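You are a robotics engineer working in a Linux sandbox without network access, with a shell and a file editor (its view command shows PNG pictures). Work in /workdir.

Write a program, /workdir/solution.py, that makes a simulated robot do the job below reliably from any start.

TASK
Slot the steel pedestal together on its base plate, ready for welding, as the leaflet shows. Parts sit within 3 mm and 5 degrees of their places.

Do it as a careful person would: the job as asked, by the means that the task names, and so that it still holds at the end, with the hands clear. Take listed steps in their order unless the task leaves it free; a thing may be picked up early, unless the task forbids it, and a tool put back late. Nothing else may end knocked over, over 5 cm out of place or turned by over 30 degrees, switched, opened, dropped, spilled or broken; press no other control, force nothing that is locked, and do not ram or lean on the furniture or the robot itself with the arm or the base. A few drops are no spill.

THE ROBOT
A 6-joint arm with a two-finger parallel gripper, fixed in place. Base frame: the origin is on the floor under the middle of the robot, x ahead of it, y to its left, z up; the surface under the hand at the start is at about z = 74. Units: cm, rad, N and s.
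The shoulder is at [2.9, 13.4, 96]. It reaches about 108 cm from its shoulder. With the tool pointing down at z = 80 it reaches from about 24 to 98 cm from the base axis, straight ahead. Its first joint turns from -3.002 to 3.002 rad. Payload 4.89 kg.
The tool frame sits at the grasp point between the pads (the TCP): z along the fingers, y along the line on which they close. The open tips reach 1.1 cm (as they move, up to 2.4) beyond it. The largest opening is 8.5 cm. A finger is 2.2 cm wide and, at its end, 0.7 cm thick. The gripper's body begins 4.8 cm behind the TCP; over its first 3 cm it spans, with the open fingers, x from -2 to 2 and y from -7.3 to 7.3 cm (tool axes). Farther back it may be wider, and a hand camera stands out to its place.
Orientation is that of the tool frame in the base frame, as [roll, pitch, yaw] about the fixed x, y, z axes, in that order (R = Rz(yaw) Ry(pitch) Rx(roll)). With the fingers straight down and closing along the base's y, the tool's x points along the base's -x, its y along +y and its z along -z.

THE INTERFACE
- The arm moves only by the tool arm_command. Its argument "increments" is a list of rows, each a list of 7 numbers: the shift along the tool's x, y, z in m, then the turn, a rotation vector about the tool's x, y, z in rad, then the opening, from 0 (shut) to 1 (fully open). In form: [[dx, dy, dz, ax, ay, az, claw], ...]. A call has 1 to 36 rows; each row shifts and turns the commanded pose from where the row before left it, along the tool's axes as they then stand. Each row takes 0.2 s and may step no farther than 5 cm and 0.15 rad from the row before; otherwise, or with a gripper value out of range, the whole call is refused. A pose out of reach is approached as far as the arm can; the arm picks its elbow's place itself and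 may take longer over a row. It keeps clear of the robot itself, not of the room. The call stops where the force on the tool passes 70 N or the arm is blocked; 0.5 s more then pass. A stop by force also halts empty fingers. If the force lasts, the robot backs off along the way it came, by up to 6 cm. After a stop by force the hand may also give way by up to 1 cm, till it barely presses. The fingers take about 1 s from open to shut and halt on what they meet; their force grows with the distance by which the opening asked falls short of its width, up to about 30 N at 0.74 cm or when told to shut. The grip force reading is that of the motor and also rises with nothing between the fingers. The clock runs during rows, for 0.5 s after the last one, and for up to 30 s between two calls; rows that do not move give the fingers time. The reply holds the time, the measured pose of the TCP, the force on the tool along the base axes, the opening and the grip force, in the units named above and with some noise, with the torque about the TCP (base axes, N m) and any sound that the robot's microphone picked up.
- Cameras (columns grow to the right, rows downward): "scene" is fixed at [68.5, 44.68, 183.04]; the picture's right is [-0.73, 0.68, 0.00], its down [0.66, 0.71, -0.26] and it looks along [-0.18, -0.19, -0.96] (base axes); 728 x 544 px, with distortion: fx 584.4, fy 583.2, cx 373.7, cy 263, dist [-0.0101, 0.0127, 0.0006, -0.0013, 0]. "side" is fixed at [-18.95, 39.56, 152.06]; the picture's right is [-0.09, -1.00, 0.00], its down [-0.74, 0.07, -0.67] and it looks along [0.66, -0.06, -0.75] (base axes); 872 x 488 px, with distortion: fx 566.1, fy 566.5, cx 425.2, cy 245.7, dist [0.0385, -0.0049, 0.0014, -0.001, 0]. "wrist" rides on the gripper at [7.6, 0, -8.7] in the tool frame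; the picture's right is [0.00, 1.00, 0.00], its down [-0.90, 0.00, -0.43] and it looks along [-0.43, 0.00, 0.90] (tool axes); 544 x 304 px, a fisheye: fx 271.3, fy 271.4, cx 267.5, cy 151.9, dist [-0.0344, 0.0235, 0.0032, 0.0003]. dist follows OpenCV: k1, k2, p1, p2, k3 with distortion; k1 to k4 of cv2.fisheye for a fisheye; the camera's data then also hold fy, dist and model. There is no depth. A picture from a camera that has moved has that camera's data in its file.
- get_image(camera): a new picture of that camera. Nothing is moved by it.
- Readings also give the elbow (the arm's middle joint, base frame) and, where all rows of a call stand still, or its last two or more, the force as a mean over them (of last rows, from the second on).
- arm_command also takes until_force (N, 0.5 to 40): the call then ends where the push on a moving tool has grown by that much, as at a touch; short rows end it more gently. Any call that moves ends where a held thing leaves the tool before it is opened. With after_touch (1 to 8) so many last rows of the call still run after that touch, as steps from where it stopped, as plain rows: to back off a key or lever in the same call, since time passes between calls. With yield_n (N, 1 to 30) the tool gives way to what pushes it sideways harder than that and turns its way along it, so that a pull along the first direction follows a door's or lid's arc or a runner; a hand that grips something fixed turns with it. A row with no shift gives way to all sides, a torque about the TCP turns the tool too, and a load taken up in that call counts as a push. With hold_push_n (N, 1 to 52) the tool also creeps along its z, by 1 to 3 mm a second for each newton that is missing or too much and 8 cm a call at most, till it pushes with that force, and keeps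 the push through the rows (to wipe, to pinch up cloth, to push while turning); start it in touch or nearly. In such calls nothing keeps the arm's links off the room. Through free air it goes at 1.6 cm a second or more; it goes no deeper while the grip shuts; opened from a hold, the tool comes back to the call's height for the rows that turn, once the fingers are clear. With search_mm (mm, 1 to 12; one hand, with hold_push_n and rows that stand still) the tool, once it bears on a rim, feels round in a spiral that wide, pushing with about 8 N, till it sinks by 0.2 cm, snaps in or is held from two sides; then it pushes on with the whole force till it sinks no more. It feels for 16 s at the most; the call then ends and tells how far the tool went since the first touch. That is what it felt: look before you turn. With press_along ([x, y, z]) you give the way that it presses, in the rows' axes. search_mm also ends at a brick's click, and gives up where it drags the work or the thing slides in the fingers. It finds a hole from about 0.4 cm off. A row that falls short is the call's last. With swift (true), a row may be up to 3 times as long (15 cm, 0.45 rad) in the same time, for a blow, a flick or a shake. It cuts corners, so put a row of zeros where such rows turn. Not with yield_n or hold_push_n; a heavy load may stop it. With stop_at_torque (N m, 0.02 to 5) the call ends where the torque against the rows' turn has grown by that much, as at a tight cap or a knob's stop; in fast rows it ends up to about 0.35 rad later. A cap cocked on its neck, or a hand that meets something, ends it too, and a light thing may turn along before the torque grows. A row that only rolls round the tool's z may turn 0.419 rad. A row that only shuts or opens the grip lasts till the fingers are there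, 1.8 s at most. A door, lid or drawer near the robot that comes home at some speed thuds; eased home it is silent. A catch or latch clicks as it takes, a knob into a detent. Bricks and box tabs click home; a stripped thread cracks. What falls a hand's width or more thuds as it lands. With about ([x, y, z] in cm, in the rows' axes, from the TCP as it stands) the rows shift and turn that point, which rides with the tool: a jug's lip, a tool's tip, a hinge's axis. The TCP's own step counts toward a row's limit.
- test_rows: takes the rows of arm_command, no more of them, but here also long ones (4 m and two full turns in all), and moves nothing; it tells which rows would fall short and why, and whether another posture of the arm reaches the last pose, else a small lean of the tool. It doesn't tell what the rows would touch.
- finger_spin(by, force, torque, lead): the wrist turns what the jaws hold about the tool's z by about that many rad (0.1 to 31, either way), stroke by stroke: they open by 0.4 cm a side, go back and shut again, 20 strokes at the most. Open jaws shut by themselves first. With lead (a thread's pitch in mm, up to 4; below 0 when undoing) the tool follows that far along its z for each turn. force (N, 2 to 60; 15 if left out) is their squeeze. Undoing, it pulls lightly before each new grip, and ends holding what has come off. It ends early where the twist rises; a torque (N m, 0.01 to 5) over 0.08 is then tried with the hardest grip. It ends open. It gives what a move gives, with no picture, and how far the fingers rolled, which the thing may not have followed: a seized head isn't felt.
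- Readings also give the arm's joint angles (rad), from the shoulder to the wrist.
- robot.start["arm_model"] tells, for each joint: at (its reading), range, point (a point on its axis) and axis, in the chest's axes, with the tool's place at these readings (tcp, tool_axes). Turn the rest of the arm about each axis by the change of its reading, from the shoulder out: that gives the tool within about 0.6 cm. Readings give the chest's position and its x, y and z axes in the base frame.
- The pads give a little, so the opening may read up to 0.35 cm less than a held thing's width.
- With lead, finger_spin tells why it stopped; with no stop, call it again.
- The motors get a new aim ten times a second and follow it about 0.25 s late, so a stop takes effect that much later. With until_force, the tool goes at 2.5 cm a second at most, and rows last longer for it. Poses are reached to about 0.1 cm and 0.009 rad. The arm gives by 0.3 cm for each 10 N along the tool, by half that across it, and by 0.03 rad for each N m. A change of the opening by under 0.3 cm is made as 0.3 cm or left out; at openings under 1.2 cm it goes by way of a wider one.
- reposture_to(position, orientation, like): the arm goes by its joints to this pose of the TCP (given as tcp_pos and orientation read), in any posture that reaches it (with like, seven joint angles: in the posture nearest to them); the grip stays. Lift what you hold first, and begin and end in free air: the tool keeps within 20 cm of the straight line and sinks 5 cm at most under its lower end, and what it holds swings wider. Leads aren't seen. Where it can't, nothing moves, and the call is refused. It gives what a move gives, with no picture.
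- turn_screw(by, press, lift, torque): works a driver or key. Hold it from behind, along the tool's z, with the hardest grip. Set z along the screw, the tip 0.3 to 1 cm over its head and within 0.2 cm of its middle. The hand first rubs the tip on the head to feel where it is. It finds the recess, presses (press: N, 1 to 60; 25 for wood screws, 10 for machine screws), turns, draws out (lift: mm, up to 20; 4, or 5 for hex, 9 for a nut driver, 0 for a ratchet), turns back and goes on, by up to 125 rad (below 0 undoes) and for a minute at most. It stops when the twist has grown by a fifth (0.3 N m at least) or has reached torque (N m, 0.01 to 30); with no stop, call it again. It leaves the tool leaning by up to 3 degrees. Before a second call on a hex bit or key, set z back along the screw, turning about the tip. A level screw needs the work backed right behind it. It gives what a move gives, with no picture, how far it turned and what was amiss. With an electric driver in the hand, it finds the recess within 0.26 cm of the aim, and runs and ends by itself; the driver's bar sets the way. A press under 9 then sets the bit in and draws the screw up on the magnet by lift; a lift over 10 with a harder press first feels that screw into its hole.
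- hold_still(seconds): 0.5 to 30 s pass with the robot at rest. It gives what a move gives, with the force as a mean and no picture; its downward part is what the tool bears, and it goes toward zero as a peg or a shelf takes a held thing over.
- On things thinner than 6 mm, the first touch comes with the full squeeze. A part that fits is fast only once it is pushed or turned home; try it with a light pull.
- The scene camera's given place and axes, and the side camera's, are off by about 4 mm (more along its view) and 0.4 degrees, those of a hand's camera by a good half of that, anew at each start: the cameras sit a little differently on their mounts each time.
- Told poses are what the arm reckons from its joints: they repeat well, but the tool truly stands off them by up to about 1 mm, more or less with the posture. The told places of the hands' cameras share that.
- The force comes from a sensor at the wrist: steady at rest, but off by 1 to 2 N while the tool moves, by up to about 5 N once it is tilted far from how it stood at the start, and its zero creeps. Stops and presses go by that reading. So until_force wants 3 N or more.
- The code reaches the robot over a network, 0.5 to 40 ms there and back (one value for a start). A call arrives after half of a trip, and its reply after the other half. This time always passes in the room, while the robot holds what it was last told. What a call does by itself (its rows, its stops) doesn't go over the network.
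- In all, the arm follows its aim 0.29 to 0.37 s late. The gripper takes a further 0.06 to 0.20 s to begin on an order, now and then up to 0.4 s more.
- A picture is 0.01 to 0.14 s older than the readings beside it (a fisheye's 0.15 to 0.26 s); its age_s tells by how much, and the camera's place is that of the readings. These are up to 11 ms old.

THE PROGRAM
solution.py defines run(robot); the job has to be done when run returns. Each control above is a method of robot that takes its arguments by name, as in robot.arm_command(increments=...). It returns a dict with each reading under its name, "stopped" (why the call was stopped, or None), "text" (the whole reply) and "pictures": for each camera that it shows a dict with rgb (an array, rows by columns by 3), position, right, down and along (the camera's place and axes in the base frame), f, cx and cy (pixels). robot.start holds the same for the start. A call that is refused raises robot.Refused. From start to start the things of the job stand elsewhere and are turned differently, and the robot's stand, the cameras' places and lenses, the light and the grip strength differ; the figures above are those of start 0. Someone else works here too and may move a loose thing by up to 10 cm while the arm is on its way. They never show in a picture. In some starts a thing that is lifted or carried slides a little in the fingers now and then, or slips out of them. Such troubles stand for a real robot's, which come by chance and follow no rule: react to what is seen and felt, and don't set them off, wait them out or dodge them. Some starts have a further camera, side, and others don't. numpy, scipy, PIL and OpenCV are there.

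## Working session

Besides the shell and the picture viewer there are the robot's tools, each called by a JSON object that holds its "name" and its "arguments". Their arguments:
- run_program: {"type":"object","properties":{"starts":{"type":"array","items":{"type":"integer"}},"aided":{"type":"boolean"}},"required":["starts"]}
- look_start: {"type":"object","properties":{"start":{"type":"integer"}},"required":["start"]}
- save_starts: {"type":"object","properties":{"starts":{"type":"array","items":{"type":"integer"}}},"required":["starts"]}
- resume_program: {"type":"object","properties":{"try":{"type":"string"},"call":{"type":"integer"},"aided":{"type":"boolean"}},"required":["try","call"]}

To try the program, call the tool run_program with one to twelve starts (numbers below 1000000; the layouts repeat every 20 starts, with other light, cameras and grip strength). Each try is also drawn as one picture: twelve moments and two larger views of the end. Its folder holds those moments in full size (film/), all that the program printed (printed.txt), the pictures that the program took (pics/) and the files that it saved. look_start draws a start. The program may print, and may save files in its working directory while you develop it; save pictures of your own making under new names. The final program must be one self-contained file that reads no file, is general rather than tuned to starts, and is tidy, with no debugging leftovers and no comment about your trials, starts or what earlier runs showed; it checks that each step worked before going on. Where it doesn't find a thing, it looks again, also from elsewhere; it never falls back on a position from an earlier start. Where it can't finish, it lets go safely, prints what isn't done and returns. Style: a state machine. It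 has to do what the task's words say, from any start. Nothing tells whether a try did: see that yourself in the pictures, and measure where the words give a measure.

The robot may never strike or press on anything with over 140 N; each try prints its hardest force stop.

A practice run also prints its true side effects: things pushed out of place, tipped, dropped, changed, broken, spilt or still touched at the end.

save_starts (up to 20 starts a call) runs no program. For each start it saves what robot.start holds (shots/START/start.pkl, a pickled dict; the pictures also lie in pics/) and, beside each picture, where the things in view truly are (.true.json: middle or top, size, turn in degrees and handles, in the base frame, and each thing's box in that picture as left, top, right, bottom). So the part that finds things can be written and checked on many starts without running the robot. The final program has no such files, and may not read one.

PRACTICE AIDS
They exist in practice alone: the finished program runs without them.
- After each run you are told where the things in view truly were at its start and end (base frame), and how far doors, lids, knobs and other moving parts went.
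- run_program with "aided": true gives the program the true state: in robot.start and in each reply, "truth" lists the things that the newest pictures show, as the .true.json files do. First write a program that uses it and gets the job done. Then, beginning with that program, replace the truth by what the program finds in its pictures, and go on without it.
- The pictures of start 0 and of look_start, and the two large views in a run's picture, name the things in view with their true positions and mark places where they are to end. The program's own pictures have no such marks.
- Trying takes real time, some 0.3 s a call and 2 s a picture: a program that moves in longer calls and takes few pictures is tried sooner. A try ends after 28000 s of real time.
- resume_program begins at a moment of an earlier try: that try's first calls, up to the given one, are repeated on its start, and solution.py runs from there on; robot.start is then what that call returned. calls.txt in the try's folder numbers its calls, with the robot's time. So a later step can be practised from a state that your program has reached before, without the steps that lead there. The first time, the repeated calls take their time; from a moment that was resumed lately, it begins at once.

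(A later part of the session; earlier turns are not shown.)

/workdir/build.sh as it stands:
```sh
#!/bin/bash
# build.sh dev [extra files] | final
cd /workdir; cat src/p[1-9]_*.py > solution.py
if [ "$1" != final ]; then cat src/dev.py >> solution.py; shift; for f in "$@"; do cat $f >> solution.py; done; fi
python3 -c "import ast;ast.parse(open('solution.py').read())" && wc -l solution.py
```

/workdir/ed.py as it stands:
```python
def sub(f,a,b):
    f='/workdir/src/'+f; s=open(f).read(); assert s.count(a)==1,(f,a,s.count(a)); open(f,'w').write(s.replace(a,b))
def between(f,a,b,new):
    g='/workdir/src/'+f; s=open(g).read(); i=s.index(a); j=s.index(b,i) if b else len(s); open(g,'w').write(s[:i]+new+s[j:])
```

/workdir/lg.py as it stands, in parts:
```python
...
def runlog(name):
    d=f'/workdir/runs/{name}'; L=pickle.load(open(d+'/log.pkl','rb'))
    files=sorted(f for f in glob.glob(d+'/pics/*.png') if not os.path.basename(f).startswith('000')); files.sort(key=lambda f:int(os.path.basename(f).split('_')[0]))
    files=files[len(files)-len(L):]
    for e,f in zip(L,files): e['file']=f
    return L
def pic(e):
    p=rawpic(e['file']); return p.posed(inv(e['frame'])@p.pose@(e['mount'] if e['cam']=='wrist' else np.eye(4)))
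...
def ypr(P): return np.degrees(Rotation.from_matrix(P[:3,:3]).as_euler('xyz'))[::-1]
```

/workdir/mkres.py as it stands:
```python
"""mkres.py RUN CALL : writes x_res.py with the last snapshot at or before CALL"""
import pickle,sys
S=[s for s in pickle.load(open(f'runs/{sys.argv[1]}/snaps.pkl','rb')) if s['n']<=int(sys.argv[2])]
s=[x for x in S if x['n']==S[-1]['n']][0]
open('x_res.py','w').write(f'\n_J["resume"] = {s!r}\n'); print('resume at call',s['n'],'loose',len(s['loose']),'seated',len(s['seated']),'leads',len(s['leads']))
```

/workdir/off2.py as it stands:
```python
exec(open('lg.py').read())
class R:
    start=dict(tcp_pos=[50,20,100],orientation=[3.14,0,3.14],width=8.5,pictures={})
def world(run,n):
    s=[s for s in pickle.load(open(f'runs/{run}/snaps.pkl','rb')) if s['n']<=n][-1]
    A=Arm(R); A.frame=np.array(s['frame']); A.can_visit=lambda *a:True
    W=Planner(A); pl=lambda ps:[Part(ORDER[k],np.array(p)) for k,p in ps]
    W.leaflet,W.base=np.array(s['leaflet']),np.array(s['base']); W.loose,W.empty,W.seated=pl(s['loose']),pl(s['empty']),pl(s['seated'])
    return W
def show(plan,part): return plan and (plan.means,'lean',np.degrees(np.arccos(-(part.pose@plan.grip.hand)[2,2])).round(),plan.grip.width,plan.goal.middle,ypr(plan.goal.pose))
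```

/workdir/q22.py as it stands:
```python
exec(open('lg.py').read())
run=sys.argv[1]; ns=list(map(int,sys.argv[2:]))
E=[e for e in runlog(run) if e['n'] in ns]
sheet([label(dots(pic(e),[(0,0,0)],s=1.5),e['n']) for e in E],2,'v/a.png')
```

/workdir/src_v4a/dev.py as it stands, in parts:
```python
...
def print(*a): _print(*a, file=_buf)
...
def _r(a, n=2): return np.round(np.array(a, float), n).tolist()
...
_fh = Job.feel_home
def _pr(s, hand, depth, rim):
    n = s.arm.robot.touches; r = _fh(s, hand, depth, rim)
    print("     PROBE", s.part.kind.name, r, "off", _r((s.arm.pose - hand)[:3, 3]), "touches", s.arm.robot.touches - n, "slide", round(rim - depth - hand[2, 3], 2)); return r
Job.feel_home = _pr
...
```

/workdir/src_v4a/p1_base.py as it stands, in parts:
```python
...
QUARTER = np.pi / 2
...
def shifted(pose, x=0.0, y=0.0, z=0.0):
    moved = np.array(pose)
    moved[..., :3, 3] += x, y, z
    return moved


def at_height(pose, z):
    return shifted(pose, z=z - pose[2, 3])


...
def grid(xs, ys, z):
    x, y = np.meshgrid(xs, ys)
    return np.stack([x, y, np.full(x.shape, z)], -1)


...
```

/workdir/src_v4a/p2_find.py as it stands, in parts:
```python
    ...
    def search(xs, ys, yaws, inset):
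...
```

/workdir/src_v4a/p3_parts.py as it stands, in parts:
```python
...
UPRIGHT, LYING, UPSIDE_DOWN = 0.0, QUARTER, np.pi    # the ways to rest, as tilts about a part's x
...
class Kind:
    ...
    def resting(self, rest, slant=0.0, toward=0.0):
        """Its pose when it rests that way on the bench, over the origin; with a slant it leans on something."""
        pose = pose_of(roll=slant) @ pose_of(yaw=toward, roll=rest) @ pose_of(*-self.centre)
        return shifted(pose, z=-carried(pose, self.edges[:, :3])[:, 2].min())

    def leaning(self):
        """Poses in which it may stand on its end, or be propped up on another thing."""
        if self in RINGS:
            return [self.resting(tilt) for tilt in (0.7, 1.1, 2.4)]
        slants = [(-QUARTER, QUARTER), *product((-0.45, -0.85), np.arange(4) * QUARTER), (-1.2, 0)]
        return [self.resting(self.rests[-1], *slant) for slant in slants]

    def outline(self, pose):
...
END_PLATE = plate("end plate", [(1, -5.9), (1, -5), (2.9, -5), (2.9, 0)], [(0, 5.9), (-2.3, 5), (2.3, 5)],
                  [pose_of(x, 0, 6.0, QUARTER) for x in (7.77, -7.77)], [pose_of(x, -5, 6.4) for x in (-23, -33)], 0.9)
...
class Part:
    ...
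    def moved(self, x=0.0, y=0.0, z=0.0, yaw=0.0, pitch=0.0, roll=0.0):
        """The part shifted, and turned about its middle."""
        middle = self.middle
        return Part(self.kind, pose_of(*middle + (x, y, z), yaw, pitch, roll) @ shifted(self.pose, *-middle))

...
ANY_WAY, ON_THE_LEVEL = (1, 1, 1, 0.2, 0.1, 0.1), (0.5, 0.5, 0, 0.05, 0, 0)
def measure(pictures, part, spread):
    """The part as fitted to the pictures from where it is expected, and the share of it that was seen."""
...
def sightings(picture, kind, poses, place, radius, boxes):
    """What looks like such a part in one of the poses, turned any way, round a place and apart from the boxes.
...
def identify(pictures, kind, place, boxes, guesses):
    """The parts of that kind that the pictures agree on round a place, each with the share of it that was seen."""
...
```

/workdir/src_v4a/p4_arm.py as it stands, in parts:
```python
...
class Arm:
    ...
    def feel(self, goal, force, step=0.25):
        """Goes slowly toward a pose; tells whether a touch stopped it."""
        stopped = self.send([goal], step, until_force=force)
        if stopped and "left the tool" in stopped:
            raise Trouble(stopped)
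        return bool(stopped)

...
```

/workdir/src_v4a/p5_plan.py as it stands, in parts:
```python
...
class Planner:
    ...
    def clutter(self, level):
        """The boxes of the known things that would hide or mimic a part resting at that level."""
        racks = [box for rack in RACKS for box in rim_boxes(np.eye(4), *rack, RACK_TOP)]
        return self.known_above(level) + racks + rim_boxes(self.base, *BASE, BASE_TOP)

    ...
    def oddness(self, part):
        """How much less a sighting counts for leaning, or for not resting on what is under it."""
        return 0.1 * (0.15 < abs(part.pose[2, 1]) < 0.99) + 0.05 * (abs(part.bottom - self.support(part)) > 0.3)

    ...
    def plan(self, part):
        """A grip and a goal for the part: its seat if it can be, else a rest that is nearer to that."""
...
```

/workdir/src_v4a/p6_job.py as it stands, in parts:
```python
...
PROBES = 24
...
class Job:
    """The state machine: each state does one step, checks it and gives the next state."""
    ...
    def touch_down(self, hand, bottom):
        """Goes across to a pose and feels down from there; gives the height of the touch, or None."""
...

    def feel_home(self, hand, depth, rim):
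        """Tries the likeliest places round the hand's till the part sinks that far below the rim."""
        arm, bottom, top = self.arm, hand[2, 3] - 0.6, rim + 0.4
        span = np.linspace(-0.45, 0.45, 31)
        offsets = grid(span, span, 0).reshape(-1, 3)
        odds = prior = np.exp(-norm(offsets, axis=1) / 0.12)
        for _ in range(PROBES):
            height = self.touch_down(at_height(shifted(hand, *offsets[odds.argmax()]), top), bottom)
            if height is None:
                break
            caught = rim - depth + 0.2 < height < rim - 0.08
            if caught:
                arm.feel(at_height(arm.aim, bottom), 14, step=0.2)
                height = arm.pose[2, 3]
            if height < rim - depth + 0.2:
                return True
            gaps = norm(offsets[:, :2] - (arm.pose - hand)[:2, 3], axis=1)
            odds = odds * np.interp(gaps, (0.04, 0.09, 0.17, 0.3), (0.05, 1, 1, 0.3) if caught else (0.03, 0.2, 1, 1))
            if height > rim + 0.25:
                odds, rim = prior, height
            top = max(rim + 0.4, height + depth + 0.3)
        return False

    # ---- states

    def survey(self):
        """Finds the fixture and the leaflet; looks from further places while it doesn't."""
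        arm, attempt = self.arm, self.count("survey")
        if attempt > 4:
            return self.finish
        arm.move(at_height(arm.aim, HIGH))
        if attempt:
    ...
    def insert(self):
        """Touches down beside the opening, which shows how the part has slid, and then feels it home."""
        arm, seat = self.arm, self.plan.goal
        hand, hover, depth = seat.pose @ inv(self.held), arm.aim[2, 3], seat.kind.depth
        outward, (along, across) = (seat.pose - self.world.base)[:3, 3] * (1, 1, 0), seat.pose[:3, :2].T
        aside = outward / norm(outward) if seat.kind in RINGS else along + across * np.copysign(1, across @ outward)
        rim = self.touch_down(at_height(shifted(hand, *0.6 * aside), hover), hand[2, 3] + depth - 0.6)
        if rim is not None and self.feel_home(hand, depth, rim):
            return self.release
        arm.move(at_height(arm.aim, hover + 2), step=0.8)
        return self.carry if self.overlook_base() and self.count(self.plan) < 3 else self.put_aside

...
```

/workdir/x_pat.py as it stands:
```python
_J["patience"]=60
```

```bash
cd /workdir; sed -n '178,200p;212,262p' runs/026_start59/full.txt | cut -c1-150
```

```text
     fit_edges ([-0.002, -0.044, 0.0, -0.004, 0.0, -0.0], 0.88)
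     plan ('end plate [-23.0, -5.0, 3.45] ypr [0.0, 0.0, 0.0]', ('', 'pick', '[-23.0, -5.0, 5.6] lean 0 twist -77', 'w', 0.4, 'tips', [0.0, 0.0, -3.2]
== approach end plate call 186 t=343.2 w=1.28
   [188] pic wrist tcp [-23.04, -5.11, 10.06] TRUE-exp [-0.03, -0.04, -0.11] at [-23.03, -5.04, 3.34] yaw -45.0 tilt 0
     fit_edges ([0.041, -0.033, 0.0, -0.001, 0.0, 0.0], 1.0)
== grasp end plate call 188 t=347.8 w=1.87
   [192] t=353.5 5 at [-22.97, -5.01, 5.62] F [0.7, 0.0, 0.7] M [0.01, 0.1, 0.0] w 1.87 | None
== carry end plate call 194 t=356.8 w=0.4
   [196] pic wrist tcp [-7.8, -0.01, 13.58] TRUE-exp [-0.04, -0.89, -3.37] at [-7.83, -0.86, 8.04] yaw -135.0 tilt 36
     fit_edges ([0.015, 0.001, 0.0, 0.0], 0.98)
== insert end plate call 196 t=361.2 w=0.4
   [198] t=367.5 5 at [-8.37, -0.61, 9.84] F [0.8, 1.0, 1.3] M [-0.14, 0.11, 0.0] w 0.4 | r 21: F
   [200] t=370.4 5 at [-7.77, -0.04, 9.83] F [1.2, 0.4, 0.9] M [-0.04, 0.22, -0.01] w 0.4 | r 4: F
   [202] t=374.1 5 at [-7.84, 0.19, 9.86] F [1.1, 0.4, 1.8] M [-0.08, 0.18, 0.01] w 0.4 | r 9: F
   [205] t=378.9 5 at [-7.94, 0.12, 9.84] F [0.6, 0.6, 0.4] M [-0.11, 0.14, -0.01] w 0.4 | r 9: F
   [208] t=383.9 5 at [-7.65, 0.09, 9.86] F [0.3, 0.8, 0.9] M [-0.12, 0.11, -0.01] w 0.4 | r 9: F
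   [212] t=389.7 5 at [-7.89, -0.19, 9.85] F [0.8, 0.3, 1.2] M [-0.03, 0.12, -0.01] w 0.4 | r 8: F
   [215] t=394.8 5 at [-7.61, -0.06, 9.83] F [0.3, 0.5, 1.0] M [0.03, 0.03, -0.01] w 0.4 | r 10: F
   [217] t=398.5 5 at [-7.65, -0.27, 9.83] F [0.7, 1.0, 1.1] M [-0.1, 0.06, 0.0] w 0.4 | r 9: F
   [219] t=402.2 5 at [-7.98, -0.03, 9.84] F [0.1, 0.3, 1.1] M [-0.06, 0.05, 0.0] w 0.4 | r 8: F
   [222] t=407.2 5 at [-7.75, -0.13, 9.82] F [0.3, 1.0, 0.9] M [-0.09, 0.04, -0.01] w 0.4 | r 10: F
   [224] t=410.8 5 at [-7.82, 0.07, 9.82] F [0.2, 0.1, 0.8] M [-0.02, 0.04, 0.0] w 0.4 | r 8: F
   [226] t=414.6 5 at [-7.6, -0.2, 9.84] F [-0.7, 1.2, 0.9] M [0.04, 0.07, -0.02] w 0.4 | r 9: F
   [262] t=471.3 5 at [-7.72, -0.42, 9.86] F [1.1, 0.0, 1.0] M [0.02, 0.18, -0.01] w 0.4 | r 9: F
   [264] t=474.7 5 at [-7.48, -0.02, 10.19] F [-1.5, 2.6, -0.9] M [0.07, 0.18, -0.03] w 0.4 | r 7: F
   [269] t=481.9 5 at [-7.76, -0.02, 9.88] F [0.5, 0.9, 1.5] M [-0.1, 0.07, 0.0] w 0.4 | r 10: F
   [270] t=483.5 14 at [-7.75, 0.03, 9.84] F [0.4, 1.1, 0.8] M [-0.07, 0.03, -0.01] w 0.4 | r 5: F
     PROBE end plate False off [0.02, 0.06, 4.62] touches 24 slide 3.72
   [273] pic wrist tcp [-0.09, -3.08, 19.99] TRUE-exp [-0.11, -0.92, -3.38] at [-0.19, -3.97, 14.44] yaw -135.0 tilt 34
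== put_aside end plate call 273 t=487.8 w=0.4
== carry end plate call 274 t=487.8 w=0.4
== set_down end plate call 275 t=491.7 w=0.4
   [276] t=492.9 4 at [24.51, -0.51, 9.82] F [0.7, 0.1, 0.5] M [-0.02, 0.07, -0.02] w 0.4 | r 4: F
== release end plate call 276 t=492.9 w=0.4
   [277] t=494.4  at [24.49, -0.49, 9.82] F [0.6, 0.0, 0.8] M [0.01, 0.1, -0.02] w 1.28 | None
   [278] t=495.9  at [24.41, -0.54, 13.89] F [0.6, 0.5, -0.2] M [-0.05, 0.1, -0.02] w 1.28 | None
== examine  call 278 t=495.9 w=1.28 lead 1.00 [24.5, -0.5, 1.4]
   [280] pic wrist tcp [22.65, -1.87, 15.38] 
   [282] pic wrist tcp [24.42, -2.8, 15.37] 
   [284] pic wrist tcp [26.25, -1.9, 15.39] 
     find ('end plate', [24.5, -0.5, 1.4], 'end plate [22.61, -0.34, 4.47] ypr [3.8, -16.9, 2.2]', 'TRUE-exp [0.25, -0.08, -0.14] at [22.86, -0.42, 4.
     plan ('end plate [22.61, -0.34, 4.47] ypr [3.8, -16.9, 2.2]', ('', 'pick', '[22.0, -0.5, 6.5] lean 17 twist 56', 'w', 0.4, 'tips', [0.0, 0.0, -3.
== approach end plate call 285 t=503.5 w=8.51
   [287] pic wrist tcp [20.59, -0.75, 10.8] TRUE-exp [0.25, -0.08, -0.14] at [22.86, -0.42, 4.34] yaw 135.0 tilt 24
     fit_edges ([-0.214, 0.025, -0.0, -0.048, -0.0, 0.0], 0.96)
== grasp end plate call 287 t=513.5 w=1.87
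   [289] t=517.1 5 at [21.95, -0.46, 6.53] F [0.3, 1.2, -0.3] M [-0.13, 0.06, -0.05] w 1.87 | None
== carry end plate call 291 t=520.2 w=0.4
   [293] pic wrist tcp [7.68, -0.01, 13.5] TRUE-exp [-0.03, 0.33, -0.19] at [7.66, 0.35, 11.14] yaw -135.0 tilt 7
     fit_edges ([0.021, -0.03, 0.0, 0.001], 0.97)
== insert end plate call 293 t=524.6 w=0.4
   [295] t=534.0 5 at [8.4, 0.65, 6.38] F [0.1, 0.3, -0.3] M [-0.05, 0.03, 0.0] w 0.4 | None
   [296] t=534.9 5 at [8.38, 0.62, 6.31] F [0.2, 0.5, 0.4] M [-0.05, 0.03, 0.0] w 0.4 | r 2: F
   [298] t=538.0 5 at [7.75, -0.03, 6.16] F [1.4, 0.5, 0.3] M [-0.09, 0.22, -0.01] w 0.4 | r 5: F
   [299] t=539.5 14 at [7.75, -0.03, 6.16] F [1.4, 0.6, 1.7] M [-0.07, 0.21, -0.01] w 0.4 | r 5: F
   [303] t=545.3 5 at [7.83, -0.06, 6.15] F [-0.1, 0.2, 1.4] M [0.01, 0.05, -0.01] w 0.4 | r 8: F
   [304] t=546.8 14 at [7.82, -0.05, 6.15] F [0.2, 0.4, 1.8] M [0.02, 0.03, 0.0] w 0.4 | r 5: F
   [309] t=553.7 5 at [7.77, -0.15, 6.16] F [0.7, 0.7, 0.5] M [-0.11, 0.07, -0.01] w 0.4 | r 9: F
   [310] t=555.3 14 at [7.77, -0.15, 6.16] F [0.6, 1.0, 1.6] M [-0.1, 0.06, -0.01] w 0.4 | r 5: F
   [312] t=558.8 5 at [7.7, -0.12, 6.34] F [0.7, -0.2, -0.5] M [-0.04, 0.04, -0.01] w 0.4 | r 8: F
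   [317] t=565.8 5 at [7.84, 0.06, 6.17] F [0.4, 0.1, 0.3] M [0.03, 0.05, -0.01] w 0.4 | r 9: F
   [318] t=567.4 14 at [7.84, 0.06, 6.17] F [0.4, 0.1, 1.4] M [0.04, 0.05, -0.01] w 0.4 | r 5: F
   [320] t=571.1 5 at [7.79, 0.05, 6.17] F [0.4, -0.2, 0.9] M [0.0, 0.03, 0.0] w 0.4 | r 8: F
   [321] t=572.6 14 at [7.8, 0.06, 6.17] F [0.6, 0.5, 1.3] M [-0.06, 0.04, 0.0] w 0.4 | r 5: F
   [323] t=576.2 5 at [7.72, 0.01, 6.27] F [2.0, -0.7, 0.3] M [0.01, 0.14, -0.01] w 0.4 | r 8: F
   [328] t=583.3 5 at [7.82, -0.05, 6.17] F [1.1, 0.2, 1.2] M [0.02, 0.18, -0.01] w 0.4 | r 10: F
   [329] t=584.9 14 at [7.82, -0.05, 6.17] F [1.4, 0.7, 1.8] M [-0.04, 0.18, -0.01] w 0.4 | r 5: F
   [334] t=591.7 5 at [7.83, -0.17, 6.19] F [-0.5, 0.9, 0.2] M [0.01, 0.12, -0.03] w 0.4 | r 8: F
   [335] t=593.2 14 at [7.83, -0.15, 6.16] F [-0.4, 1.5, 0.5] M [-0.06, 0.11, -0.03] w 0.4 | r 5: F
   [340] t=599.5 5 at [7.96, -0.12, 6.68] F [0.6, 0.0, 0.3] M [0.03, 0.08, -0.01] w 0.4 | r 6: F
   [345] t=606.6 5 at [7.8, -0.1, 6.57] F [0.7, 0.5, 0.9] M [-0.05, 0.1, -0.02] w 0.4 | r 9: F
   [346] t=608.1 14 at [7.8, -0.1, 6.57] F [0.8, 0.7, 1.8] M [-0.05, 0.09, -0.02] w 0.4 | r 5: F
   [350] t=613.9 5 at [7.78, -0.05, 6.55] F [1.4, 0.0, 0.8] M [0.0, 0.22, -0.01] w 0.4 | r 8: F
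   [351] t=615.4 14 at [7.78, -0.04, 6.55] F [1.6, 0.0, 1.4] M [0.05, 0.22, -0.01] w 0.4 | r 5: F
```

```bash
cd /workdir; sed -n '286,318p' runs/026_start59/full.txt | cut -c1-150; python3 q22.py 026_start59 188 196 282 293; grep -h "TRUE-exp" -B1 runs/0{19,20,24,26}_*/full.txt | grep -A1 "^== carry" | grep TRUE | python3 -c "
import sys,re
for l in sys.stdin:
    m=re.search(r'TRUE-exp (\[.*?\]) at .* tilt (\d+)',l)
    if m and (int(m[2])>2 or abs(eval(m[1])[2])>.6): print(m[1],m[2],end=' | ')
"
```

```text
   [406] t=696.9  at [7.77, -0.08, 6.55] F [1.4, 0.0, 1.2] M [0.0, 0.22, -0.02] w 1.28 | None
   [407] t=698.3  at [7.78, -0.03, 10.59] F [0.3, 0.1, 1.2] M [-0.01, 0.06, -0.03] w 1.28 | None
== inspect  call 407 t=698.3 w=1.28
   [409] pic wrist tcp [7.8, -0.03, 14.53] TRUE-exp [0.03, -0.36, 0.59] at [7.8, -0.36, 3.64] yaw -135.0 tilt 14
     fit_edges ([-0.015, -0.428, -0.0, 0.005, -0.0, 0.0], 0.96)
     plan ('end plate [-33.0, -5.0, 3.45] ypr [0.0, 0.0, 0.0]', ('', 'pick', '[-33.0, -5.0, 5.6] lean 0 twist -67', 'w', 0.4, 'tips', [0.0, 0.0, -3.2]
== approach end plate call 410 t=699.6 w=1.28
   [412] pic wrist tcp [-33.0, -4.9, 10.25] TRUE-exp [-0.07, -0.05, -0.11] at [-33.07, -5.05, 3.34] yaw -45.0 tilt 0
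     fit_edges ([0.025, -0.041, 0.0, -0.002, 0.0, 0.0], 1.0)
== grasp end plate call 412 t=704.7 w=1.87
   [416] t=710.4 5 at [-33.02, -5.09, 5.62] F [1.2, -0.3, 1.1] M [0.03, 0.19, -0.01] w 1.87 | None
== carry end plate call 418 t=713.7 w=0.4
   [420] pic wrist tcp [-7.82, -0.09, 13.57] TRUE-exp [-0.09, 0.03, -0.06] at [-7.9, -0.08, 11.34] yaw -135.0 tilt 0
     fit_edges ([-0.029, 0.003, 0.0, 0.0], 0.99)
== insert end plate call 420 t=718.0 w=0.4
   [422] t=727.4 5 at [-8.44, -0.59, 6.33] F [1.0, 0.5, 0.7] M [-0.07, 0.14, 0.0] w 0.4 | None
   [423] t=728.8 5 at [-8.43, -0.61, 6.13] F [0.7, 0.7, 1.7] M [-0.1, 0.11, -0.01] w 0.4 | r 4: F
   [428] t=735.8 5 at [-7.75, 0.04, 5.22] F [0.8, 0.2, 0.3] M [-0.06, 0.14, -0.01] w 0.4 | r 9: F
     PROBE end plate True off [0.02, 0.02, -0.0] touches 1 slide 0.01
== release end plate call 428 t=735.8 w=0.4
   [429] t=737.3  at [-7.75, 0.03, 5.23] F [1.1, 0.2, 0.3] M [-0.03, 0.16, -0.01] w 1.28 | None
   [430] t=738.9  at [-7.75, 0.03, 9.16] F [0.6, -0.3, 0.1] M [0.03, 0.1, -0.04] w 1.28 | None
== inspect  call 430 t=738.9 w=1.28
   [432] pic wrist tcp [-7.75, 0.04, 13.23] TRUE-exp [-0.06, -0.01, -0.11] at [-7.83, -0.01, 2.94] yaw -135.0 tilt 0
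     fit_edges ([0.05, -0.003, 0.0, 0.0, 0.0, -0.0], 1.0)
     plan ('top plate [29.5, -11.0, 2.65] ypr [0.0, 0.0, 0.0]', ('', 'pick', '[31.2, -11.0, 3.8] lean 0 twist 41', 'w', 5.6, 'tips', [1.7, 0.0, -1.05]
== approach top plate call 433 t=740.2 w=1.28
   [435] pic wrist tcp [31.17, -11.11, 8.23] TRUE-exp [-0.06, 0.05, -0.11] at [29.44, -10.95, 2.54] yaw -45.0 tilt 0
     fit_edges ([0.049, -0.003, 0.0, -0.0, 0.0, 0.0], 0.98)
== grasp top plate call 435 t=745.1 w=7.16
   [440] t=751.9 5 at [31.29, -11.02, 3.75] F [0.8, 0.4, 1.5] M [-0.07, 0.14, -0.01] w 7.16 | None
== carry top plate call 442 t=755.2 w=5.6
   [443] t=757.6  at [8.69, -11.89, 6.84] F [0.9, 0.0, 1.3] M [0.0, 0.17, -0.01] w 1.57 | r 9: the held thing left the tool
[-0.13, -0.02, -1.96] 0 | [-0.25, -0.02, -1.09] 0 | [-0.14, 0.05, -1.54] 0 | [-0.05, 0.14, -1.07] 0 | [0.04, -0.07, -1.96] 0 | [0.11, 0.02, -1.06] 0 | [-0.06, 0.11, -0.93] 0 | [0.07, -0.09, -2.06] 1 | [-0.11, 0.05, -1.38] 0 | [0.03, 0.05, -1.3] 0 | [0.06, -0.01, -2.11] 0 | [-0.04, -0.89, -3.37] 36 | [-0.03, 0.33, -0.19] 7 | [-0.03, -0.14, -0.26] 3 | 
```

View /workdir/v/a.png

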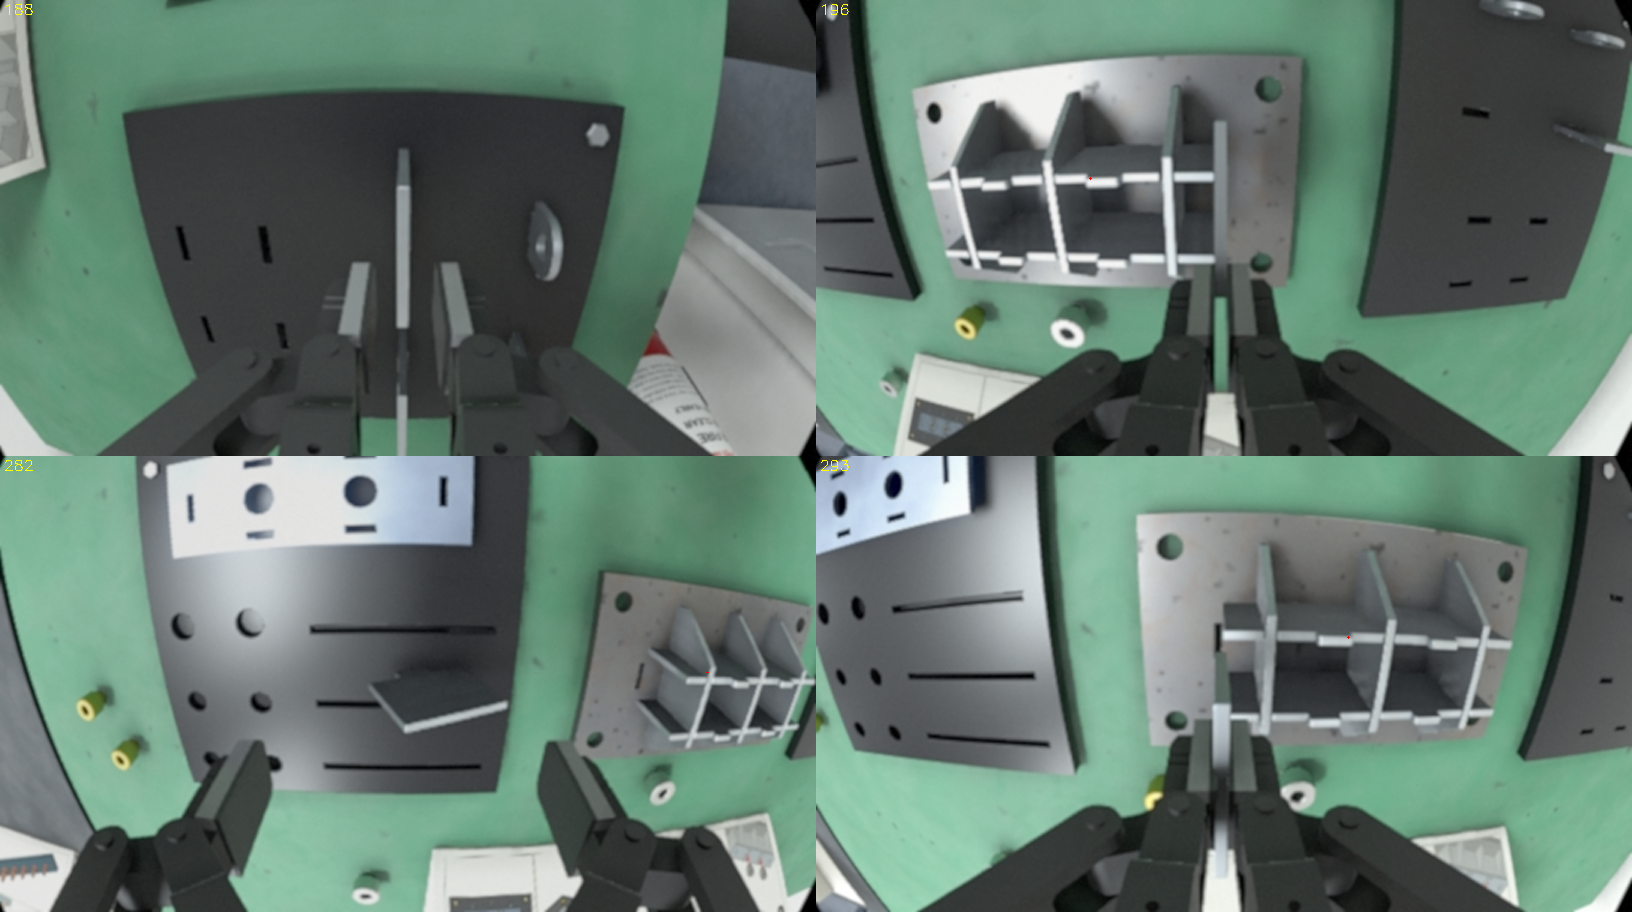

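```bash
cd /workdir; cat > q24.py <<'E'
exec(open('off2.py').read())
run='026_start59'; E=[e for e in runlog(run) if e['n'] in (280,282,284)]; P=[pic(e) for e in E]; W=world(run,278); place=np.array([24.5,-.5,1.4]); kind=END_PLATE
for p,s in sorted(identify(P,kind,place,W.clutter(1.4),[]),key=lambda f:W.oddness(f[0])-f[1])[:3]: print(round(s,2),p.middle,ypr(p.pose),p.bottom)
for sl in (.44,):
    pose=kind.resting(0,sl,QUARTER)
    seen=sorted([x for q in P[1:2] for x in sightings(q,kind,[pose],place,4.5,W.clutter(1.4))],key=lambda x:-x[0])[:4]
    for sc,p in seen:
        f,s=measure(P,p,ANY_WAY); print(sl,round(sc,2),round(s,2),f.middle,ypr(f.pose),f.bottom)
E
python3 q24.py
```

```text
0.87 [22.593 -0.345  4.474] [  3.777 -16.926   2.209] 1.362579652191263
0.95 [22.594  0.632  4.611] [  2.983 -18.679  21.057] 1.6788779292221792
0.68 [22.259 -0.411  4.418] [ 9.901 77.266  3.648] 1.1383054861656463
0.44 0.81 0.44 [21.115 -0.952  4.675] [-151.298  -22.489   -1.949] 1.5681837944457016
0.44 0.7 0.99 [23.    -0.183  4.525] [ -0.184 -24.547   5.527] 1.4385310724827658
0.44 0.52 0.18 [26.048 -2.29   4.665] [-60.699 -24.825  -0.551] 1.5674698427158829
0.44 0.41 0.27 [24.681 -4.444  3.832] [-172.733  -22.04     0.991] 0.7230390496428392
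```

```bash
cd /workdir; cat > e1.py <<'E'
from ed import *
sub('p3_parts.py', '''        """Poses in which it may stand on its end, or be propped up on another thing."""''', '''        """Poses in which it may stand on its end or on a corner, or be propped up on another thing."""''')
sub('p3_parts.py', '''        return [self.resting(self.rests[-1], *slant) for slant in slants]
''', '''        return [self.resting(self.rests[-1], *slant) for slant in slants] + [self.resting(UPRIGHT, 0.5, QUARTER)]
''')
sub('p5_plan.py', '''0.1 * (0.15 < abs(part.pose[2, 1]) < 0.99) +''', '''0.1 * (abs(part.pose[2, :3]).max() < 0.99) +''')
between('p6_job.py', '    def feel_home(', '    # ---- states', '''    def feel_home(self, hand, beside, depth):
        """Touches the rim beside the opening, then tries the likeliest places till the part sinks below it."""
        arm, bottom, top, rim = self.arm, hand[2, 3] - 0.6, self.arm.aim[2, 3], None
        span = np.linspace(-0.45, 0.45, 31)
        offsets = grid(span, span, 0).reshape(-1, 3)
        for _ in range(PROBES):
            if rim is None:
                rim = self.touch_down(at_height(beside, top), bottom + depth)
                if rim is None:
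                    break
                odds, top = np.exp(-norm(offsets, axis=1) / 0.12), rim + 0.4
            height = self.touch_down(at_height(shifted(hand, *offsets[odds.argmax()]), top), bottom)
            if height is None:
                break
            caught = rim - depth + 0.2 < height < rim - 0.08
            if caught:
                arm.feel(at_height(arm.aim, bottom), 14, step=0.2)
                height = arm.pose[2, 3]
            if height < rim - depth + 0.2:
                return True
            gaps = norm(offsets[:, :2] - (arm.pose - hand)[:2, 3], axis=1)
            odds *= np.interp(gaps, (0.04, 0.09, 0.17, 0.3), (0.05, 1, 1, 0.3) if caught else (0.03, 0.2, 1, 1))
            top = max(rim + 0.4, height + depth + 0.3)
            if height > rim + 0.25:    # the part may have slid in the fingers
                rim = None
        return False

''')
sub('p6_job.py', '''        """Touches down beside the opening, which shows how the part has slid, and then feels it home."""
        arm, seat = self.arm, self.plan.goal
        hand, hover, depth = seat.pose @ inv(self.held), arm.aim[2, 3], seat.kind.depth
''', '''        """Feels the part home; if it won't go in, sees whether the base plate has moved."""
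        arm, seat = self.arm, self.plan.goal
        hand, hover = seat.pose @ inv(self.held), arm.aim[2, 3]
''')
sub('p6_job.py', '''        rim = self.touch_down(at_height(shifted(hand, *0.6 * aside), hover), hand[2, 3] + depth - 0.6)
        if rim is not None and self.feel_home(hand, depth, rim):
''', '''        if self.feel_home(hand, shifted(hand, *0.6 * aside), seat.kind.depth):
''')
sub('dev.py', '''def _pr(s, hand, depth, rim):
    n = s.arm.robot.touches; r = _fh(s, hand, depth, rim)
    print("     PROBE", s.part.kind.name, r, "off", _r((s.arm.pose - hand)[:3, 3]), "touches", s.arm.robot.touches - n, "slide", round(rim - depth - hand[2, 3], 2)); return r''',
'''def _pr(s, hand, beside, depth):
    n = s.arm.robot.touches; r = _fh(s, hand, beside, depth)
    print("     PROBE", s.part.kind.name, r, "off", _r((s.arm.pose - hand)[:3, 3]), "touches", s.arm.robot.touches - n - 1, "slide", round((s.arm.pose - hand)[2, 3], 2)); return r''')
E
python3 e1.py; cat ev_find.py; sed -n '274,285p' runs/026_start59/full.txt | cut -c1-120
```

```text
# replays every recorded Job.find offline against the truth
exec(open('off2.py').read())
import re,time,warnings; warnings.simplefilter('ignore')
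from multiprocessing import Pool
def cases(run):
    try: L=runlog(run); S=pickle.load(open(f'runs/{run}/snaps.pkl','rb'))
    except Exception: return []
    out=[]; n0=None
    for l in open(f'runs/{run}/full.txt'):
        if l.startswith('== examine'): n0=int(re.search(r'call (\d+)',l)[1]); ns=[]
        elif n0 is not None and ' pic wrist' in l: ns.append(int(re.search(r'\[(\d+)\]',l)[1]))
        elif l.startswith('     find ('):
            m=re.search(r"\('(\w+ \w+)', (\[.*?\]), (None)?",l); out.append((run,n0,tuple(ns),m[1],eval(m[2]),not m[3])); n0=None
    return out
def one(c):
    run,n0,ns,name,place,was=c; L=runlog(run); E=[e for e in L if e['n'] in ns]; kind=[k for k in ORDER if k.name==name][0]
    if len(E)<2: return None
    J=Job.__new__(Job); J.world=world(run,n0); J.view=lambda *a:[pic(e) for e in E]
    part=J.find(kind,np.array(place,float))
    T={tuple(t['centre']):t for e in E for t in e['truth'] or [] if name in t['name']}
    T=[(carried(inv(E[0]['frame']),t['centre']),t) for t in T.values()]
    known=[p for p in J.world.loose+J.world.seated if p.kind is kind]
    T=[(q,t) for q,t in T if all(norm(q-p.middle)>1 for p in known)]
    ref=part.middle if part else np.array(place); q,t=min(T,key=lambda c:norm(c[0]-ref),default=(np.full(3,99.),dict(tilt=0)))
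    if not part: return ('miss' if norm((q-place)[:2])<4 else 'none',run,n0,name,q.round(1),t['tilt'],was)
    tilt=np.degrees(np.arccos(np.clip(part.pose[2,2],-1,1))); bad=norm(q-part.middle)>0.4 or abs(tilt-t['tilt'])>12
    return ('BAD' if bad else 'ok',run,n0,name,(q-part.middle).round(2),t['tilt'],round(tilt),was)
if __name__=='__main__':
    runs=[os.path.basename(r) for a in sys.argv[1:] for r in sorted(glob.glob(f'runs/{a}*'))]
    C=[c for r in runs for c in cases(r) if c[5] or 'all' in sys.argv]
    import collections; N=collections.Counter()
    for r in Pool(2).imap(one,C):
        if r:
            N[r[0]]+=1
            if r[0] in('BAD','miss'): print(*r)
    print(N)
   [381] t=660.7 5 at [7.82, 0.07, 6.55] F [1.0, 0.0, 0.4] M [0.03, 0.14, -0.01] w 0.4 | r 8: F
   [382] t=662.3 14 at [7.82, 0.07, 6.55] F [0.7, 0.1, 1.6] M [0.02, 0.1, -0.01] w 0.4 | r 5: F
   [387] t=669.0 5 at [7.95, 0.03, 6.69] F [1.0, 0.1, 1.1] M [-0.02, 0.15, -0.02] w 0.4 | r 8: F
   [392] t=676.2 5 at [7.77, 0.12, 6.58] F [1.5, -0.1, 1.0] M [-0.05, 0.14, -0.02] w 0.4 | r 10: F
   [393] t=677.7 14 at [7.76, 0.11, 6.58] F [2.2, -0.2, 1.4] M [-0.04, 0.09, -0.01] w 0.4 | r 5: F
   [396] t=682.4 5 at [7.68, -0.08, 6.64] F [3.7, -2.9, 0.1] M [-0.03, 0.11, -0.01] w 0.4 | r 8: F
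   [398] t=684.9  at [7.7, 0.14, 7.88] F [5.2, -3.3, 0.5] M [-0.18, 0.03, -0.02] w 0.4 | None
   [399] t=686.0  at [7.69, 0.04, 7.88] F [4.8, -2.4, 0.7] M [-0.17, -0.01, -0.02] w 0.4 | None
   [400] t=687.5 5 at [7.68, -0.05, 7.33] F [4.0, -2.5, -1.8] M [-0.03, 0.09, -0.01] w 0.4 | r 5: F
   [405] t=695.2 5 at [7.77, -0.08, 6.55] F [1.6, -0.3, 1.6] M [0.0, 0.19, -0.01] w 0.4 | r 12: F
     PROBE end plate True off [-0.0, -0.04, 1.33] touches 24 slide 0.19
== release end plate call 405 t=695.2 w=0.4
```

```bash
cd /workdir; cat > e1.py <<'E'
from ed import *
between('p6_job.py', '    def feel_home(', '    # ---- states', '''    def feel_home(self, hand, beside, depth):
        """Touches the rim beside the opening, then tries the likeliest places till the part sinks below it."""
        arm, bottom = self.arm, hand[2, 3] - 0.6
        rim = self.touch_down(at_height(beside, arm.aim[2, 3]), bottom + depth)
        if rim is None:
            return False
        span = np.linspace(-0.45, 0.45, 31)
        offsets, top = grid(span, span, 0).reshape(-1, 3), rim + 0.4
        odds = prior = np.exp(-norm(offsets, axis=1) / 0.12)
        for _ in range(PROBES):
            height = self.touch_down(at_height(shifted(hand, *offsets[odds.argmax()]), top), bottom)
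            if height is None:
                break
            caught = rim - depth + 0.2 < height < rim - 0.08
            if caught:
                arm.feel(at_height(arm.aim, bottom), 14, step=0.2)
                height = arm.pose[2, 3]
            if height < rim - depth + 0.2:
                return True
            gaps = norm(offsets[:, :2] - (arm.pose - hand)[:2, 3], axis=1)
            odds = odds * np.interp(gaps, (0.04, 0.09, 0.17, 0.3), (0.05, 1, 1, 0.3) if caught else (0.03, 0.2, 1, 1))
            top = max(rim + 0.4, height + depth + 0.3)
            if height > rim + 0.25:    # the rim tells whether the part has slid in the fingers
                height = self.touch_down(at_height(beside, top), bottom + depth) or rim
                odds, rim = (prior, height) if height > rim + 0.25 else (odds, rim)
        return False

''')
E
python3 e1.py; python3 mkres.py 026_start59 186; ./build.sh dev x_pat.py x_res.py; (timeout 3000 python3 ev_find.py 026_start59 026_start57 025 024 020 019 > evf.txt 2>&1 &)
```

```text
resume at call 185 loose 11 seated 5 leads 0
1708 solution.py
```

{"name": "resume_program", "arguments": {"try": "026_start59", "call": 186, "aided": true}}

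```text
start 59: the program ran to its end; ended at 916 s after 326 calls; force stops 0; side effects: none; picture: runs/027_start59/film.png
truly, at the start (base frame, cm): long web middle [27.6, 64.4, 77.7], turned -45.0 degrees; long web middle [24.0, 60.8, 77.7], turned -45.0 degrees; cross rib middle [64.7, 27.2, 76.9], turned -45.0 degrees; cross rib middle [61.2, 23.7, 76.9], turned -45.0 degrees; cross rib middle [57.6, 20.2, 76.9], turned -45.0 degrees; end plate middle [15.5, 59.4, 77.4], turned -45.0 degrees; end plate middle [22.6, 52.3, 77.4], turned -45.0 degrees; slotted top plate middle [55.5, 11.0, 76.6], turned -45.0 degrees; wide bush middle [51.4, 44.9, 75.2], turned 41.0 degrees; wide bush middle [77.2, 35.1, 75.2], turned -169.0 degrees; lifting lug middle [11.7, 54.1, 76.8], turned -45.0 degrees; lifting lug middle [17.3, 48.4, 76.8], turned -45.0 degrees; corner boss middle [49.7, 5.3, 75.2], turned 100.0 degrees; corner boss middle [81.3, 10.8, 75.2], turned -133.0 degrees; corner boss middle [58.2, 39.0, 75.2], turned 166.0 degrees; corner boss middle [79.6, 6.0, 75.2], turned 156.0 degrees
truly, at the end (base frame, cm): long web middle [41.0, 38.2, 77.3], turned -45.0 degrees; long web middle [43.8, 41.1, 77.3], turned -45.0 degrees; cross rib middle [38.5, 43.6, 77.5], turned 45.0 degrees; cross rib middle [42.4, 39.7, 77.5], turned 45.0 degrees; cross rib middle [46.3, 35.8, 77.5], turned 45.0 degrees; end plate middle [36.9, 45.1, 77.0], turned -135.0 degrees; end plate middle [47.9, 34.1, 77.0], turned -135.0 degrees; slotted top plate middle [42.5, 39.6, 80.2], turned -45.0 degrees; wide bush middle [44.4, 37.7, 80.8], turned 41.0 degrees; wide bush middle [40.5, 41.6, 80.8], turned -150.0 degrees; lifting lug middle [47.4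, 34.7, 81.9], turned -135.0 degrees; lifting lug middle [37.5, 44.6, 81.9], turned -135.0 degrees; corner boss middle [31.5, 43.3, 75.3], turned 149.0 degrees; corner boss middle [38.9, 50.6, 75.3], turned -85.0 degrees; corner boss middle [53.4, 36.0, 75.3], turned 166.0 degrees; corner boss middle [46.0, 28.7, 75.3], turned -156.0 degrees
END real 542 s; calls 511 pics 56 left []
```

```bash
cd /workdir; python3 sm.py 027 | cut -c1-190; grep -m3 -A1 "== carry end" runs/027_start59/full.txt | cut -c1-140; cat evf.txt
```

```text
##### 027_start59 p2 p2 p1 b1 b1 l1 l1 b1 b1 b1 b1 | scans 0 exam 4 base [] maxF 5.5 left []
  9 trouble: stopped in row 8: the held thing left the tool; the commanded pose is now the mea
  15   found end plate [-16.53, -1.19, 1.19] [179.9, -20.1, 89.6] err [0.01, -0.03, -0.05] tilt 90
  16   plan  lean 20 w 5.9 to [24.4, -9.65, 3.1] roll 90.0
  32   found end plate [24.5, -9.64, 3.1] [-179.9, -0.0, 90.0] err [-0.08, 0.03, -0.06] tilt 90
  33   plan scoop lean 90 w 0.4 to [7.77, -0.0, 3.05] roll 0.0
  91 trouble: stopped in row 6: the held thing left the tool; the commanded pose is now the mea
  102   found top plate [26.65, -10.89, 2.63] [0.5, -0.0, 0.0] err [-0.1, 0.0, -0.09] tilt 0
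  103   plan  lean 0 w 5.6 to [0.0, 0.0, 6.25] roll 0.0
== carry end plate call 192 t=354.8 w=0.4
   [193] t=356.9  at [-17.8, -3.38, 13.43] F [0.4, 0.6, 0.8] M [-0.08, 0.08, -0.02] w 0.0 | r 8: the held thing left the tool
--
== carry end plate call 213 t=393.8 w=5.89
== set_down end plate call 214 t=399.1 w=5.89
--
== carry end plate call 240 t=447.8 w=0.4
   [242] pic wrist tcp [7.7, 0.02, 13.44] TRUE-exp [-0.04, 0.04, -0.13] at [7.66, 0.07, 11.14] yaw -135.0 tilt 0
```

```bash
cd /workdir; python3 mkres.py 026_start59 278; cat > x_stop.py <<'E'

_ch = Job.choose
def _choose(self):
    if len(self.world.seated) >= 7: raise _Abort
    return _ch(self)
Job.choose = _choose
E
./build.sh dev x_pat.py x_stop.py x_res.py
```

```text
resume at call 278 loose 10 seated 5 leads 61
1714 solution.py
```

{"name": "resume_program", "arguments": {"try": "026_start59", "call": 278, "aided": true}}

```text
start 59: the program ran to its end; ended at 795 s after 167 calls; force stops 0; side effects: none; picture: runs/028_start59/film.png
truly, at the start (base frame, cm): long web middle [27.6, 64.4, 77.7], turned -45.0 degrees; long web middle [24.0, 60.8, 77.7], turned -45.0 degrees; cross rib middle [64.7, 27.2, 76.9], turned -45.0 degrees; cross rib middle [61.2, 23.7, 76.9], turned -45.0 degrees; cross rib middle [57.6, 20.2, 76.9], turned -45.0 degrees; end plate middle [15.5, 59.4, 77.4], turned -45.0 degrees; end plate middle [22.6, 52.3, 77.4], turned -45.0 degrees; slotted top plate middle [55.5, 11.0, 76.6], turned -45.0 degrees; wide bush middle [51.4, 44.9, 75.2], turned 41.0 degrees; wide bush middle [77.2, 35.1, 75.2], turned -169.0 degrees; lifting lug middle [11.7, 54.1, 76.8], turned -45.0 degrees; lifting lug middle [17.3, 48.4, 76.8], turned -45.0 degrees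; corner boss middle [49.7, 5.3, 75.2], turned 100.0 degrees; corner boss middle [81.3, 10.8, 75.2], turned -133.0 degrees; corner boss middle [58.2, 39.0, 75.2], turned 166.0 degrees; corner boss middle [79.6, 6.0, 75.2], turned 156.0 degrees
truly, at the end (base frame, cm): long web middle [41.0, 38.2, 77.3], turned -45.0 degrees; long web middle [43.9, 41.0, 77.3], turned -45.0 degrees; cross rib middle [38.5, 43.5, 77.5], turned 45.0 degrees; cross rib middle [42.4, 39.6, 77.5], turned 45.0 degrees; cross rib middle [46.3, 35.7, 77.5], turned 45.0 degrees; end plate middle [36.9, 45.1, 77.0], turned -135.0 degrees; end plate middle [47.9, 34.1, 77.0], turned -135.0 degrees; slotted top plate middle [55.5, 11.0, 76.6], turned -45.0 degrees; wide bush middle [51.4, 44.9, 75.2], turned 41.0 degrees; wide bush middle [77.2, 35.1, 75.2], turned -169.0 degrees; lifting lug middle [11.7, 54.1, 76.8], turned -45.0 degrees; lifting lug middle [17.3, 48.4, 76.8], turned -45.0 degrees; corner boss middle [49.7, 5.3, 75.2], turned 100.0 degrees; corner boss middle [81.3, 10.8, 75.2], turned -133.0 degrees; corner boss middle [58.2, 39.0, 75.2], turned 166.0 degrees; corner boss middle [79.6, 6.0, 75.2], turned 156.0 degrees
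END real 294 s; calls 445 pics 15 left ['top plate', 'wide bush', 'wide bush', 'lifting lug', 'lifting lug', 'corner boss', 'corne
```

```bash
cd /workdir; grep -E "find|PROBE|^== (put|carry|rec)|TRUE|plan" runs/028_start59/full.txt | cut -c1-170; grep -A12 -m1 "== insert" runs/028_start59/full.txt | cut -c1-110; cat evf.txt
```

```text
     find ('end plate', [24.5, -0.5, 1.4], 'end plate [24.07, 0.82, 4.4] ypr [-5.5, 12.0, 21.4]', 'TRUE-exp [-0.58, -1.17, -0.06] at [23.5, -0.35, 4.34] yaw 135.0 tilt 24
     plan ('end plate [24.07, 0.82, 4.4] ypr [-5.5, 12.0, 21.4]', ('', 'pick', '[24.4, 0.0, 6.3] lean 24 twist 54', 'w', 0.4, 'tips', [0.0, 0.0, -3.2], 'to', 'end plate [
   [287] pic wrist tcp [25.08, -1.7, 10.39] TRUE-exp [-0.58, -1.17, -0.06] at [23.5, -0.35, 4.34] yaw 135.0 tilt 24
== carry end plate call 294 t=529.7 w=0.4
   [296] pic wrist tcp [7.85, -0.02, 13.7] TRUE-exp [-0.05, -0.31, -0.19] at [7.8, -0.36, 11.14] yaw -135.0 tilt 11
     PROBE end plate False off [0.04, 0.1, 0.95] touches 25 slide 0.95
   [392] pic wrist tcp [0.01, -3.06, 19.95] TRUE-exp [-0.05, -0.32, -0.24] at [-0.05, -3.4, 17.34] yaw -135.0 tilt 12
== put_aside end plate call 392 t=693.1 w=0.4
== carry end plate call 393 t=693.1 w=0.4
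     find ('end plate', [24.5, 4.5, 1.4], 'end plate [23.43, 4.51, 4.35] ypr [0.2, 0.0, 0.0]', 'TRUE-exp [-0.07, 0.1, -0.11] at [23.35, 4.6, 4.24] yaw 135.0 tilt 0')
     plan ('end plate [23.43, 4.51, 4.35] ypr [0.2, 0.0, 0.0]', ('', 'pick', '[23.4, 4.5, 6.5] lean 0 twist 57', 'w', 0.4, 'tips', [0.0, 0.0, -3.2], 'to', 'end plate [7.7
   [406] pic wrist tcp [23.44, 4.51, 11.01] TRUE-exp [-0.07, 0.1, -0.11] at [23.35, 4.6, 4.24] yaw 135.0 tilt 0
== carry end plate call 410 t=730.1 w=0.4
   [412] pic wrist tcp [7.74, -0.01, 13.46] TRUE-exp [-0.08, 0.02, -0.11] at [7.66, 0.07, 11.24] yaw -135.0 tilt 0
     PROBE end plate True off [-0.04, 0.0, 0.02] touches 2 slide 0.02
   [422] pic wrist tcp [7.73, -0.08, 13.19] TRUE-exp [-0.04, -0.0, -0.11] at [7.73, -0.0, 2.94] yaw -135.0 tilt 0
     plan ('end plate [-33.0, -5.0, 3.45] ypr [0.0, 0.0, 0.0]', ('', 'pick', '[-33.0, -5.0, 5.6] lean 0 twist -67', 'w', 0.4, 'tips', [0.0, 0.0, -3.2], 'to', 'end plate [
   [425] pic wrist tcp [-32.97, -5.02, 10.12] TRUE-exp [-0.07, -0.05, -0.11] at [-33.07, -5.05, 3.34] yaw -45.0 tilt 0
== carry end plate call 430 t=767.5 w=0.4
   [432] pic wrist tcp [-7.8, -0.08, 13.65] TRUE-exp [-0.04, 0.07, -0.03] at [-7.83, -0.01, 11.44] yaw -135.0 tilt 0
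     PROBE end plate True off [0.02, 0.01, -0.01] touches 2 slide -0.01
   [445] pic wrist tcp [-7.85, 0.0, 13.25] TRUE-exp [-0.06, -0.01, -0.11] at [-7.83, -0.01, 2.94] yaw -135.0 tilt 0
== insert end plate call 296 t=534.2 w=0.4
   [298] t=543.8 5 at [8.46, 0.65, 6.59] F [0.6, 0.5, 0.9] M [-0.07, 0.09, -0.01] w 0.4 | r 36: F
   [301] t=548.0 5 at [7.75, 0.08, 6.42] F [1.9, 0.9, 1.0] M [-0.07, 0.19, -0.02] w 0.4 | r 6: F
   [302] t=549.6 14 at [7.78, 0.12, 6.41] F [1.7, 0.5, 1.6] M [0.03, 0.14, -0.02] w 0.4 | r 5: F
   [304] t=553.2 5 at [7.78, -0.03, 6.42] F [1.7, 0.2, 0.7] M [-0.02, 0.23, 0.0] w 0.4 | r 8: F
   [305] t=554.7 14 at [7.78, 0.02, 6.41] F [1.7, 0.2, 1.4] M [0.01, 0.24, -0.01] w 0.4 | r 5: F
   [308] t=559.5 5 at [7.7, 0.01, 6.57] F [1.9, -1.1, -0.4] M [-0.07, 0.15, -0.03] w 0.4 | r 9: F
   [312] t=565.5 5 at [7.82, 0.07, 6.39] F [0.5, 0.4, 0.9] M [-0.01, 0.02, 0.0] w 0.4 | r 9: F
   [313] t=567.0 14 at [7.86, 0.12, 6.39] F [1.0, 1.1, 1.6] M [0.0, 0.0, 0.01] w 0.4 | r 5: F
   [315] t=570.6 5 at [7.84, 0.0, 6.41] F [0.8, 0.7, 0.8] M [-0.02, 0.11, -0.01] w 0.4 | r 8: F
   [316] t=572.1 14 at [7.84, 0.04, 6.4] F [0.5, 0.3, 1.4] M [0.02, 0.08, -0.01] w 0.4 | r 5: F
   [319] t=576.9 5 at [7.83, -0.0, 6.43] F [0.9, 0.9, 0.8] M [-0.04, 0.11, 0.0] w 0.4 | r 9: F
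   [320] t=578.5 14 at [7.83, 0.05, 6.41] F [0.8, 1.1, 1.2] M [-0.06, 0.1, 0.0] w 0.4 | r 5: F
BAD 026_start59 278 end plate [ 0.25 -1.06 -0.27] 24 28 True
Counter({'ok': 354, 'BAD': 1})
```

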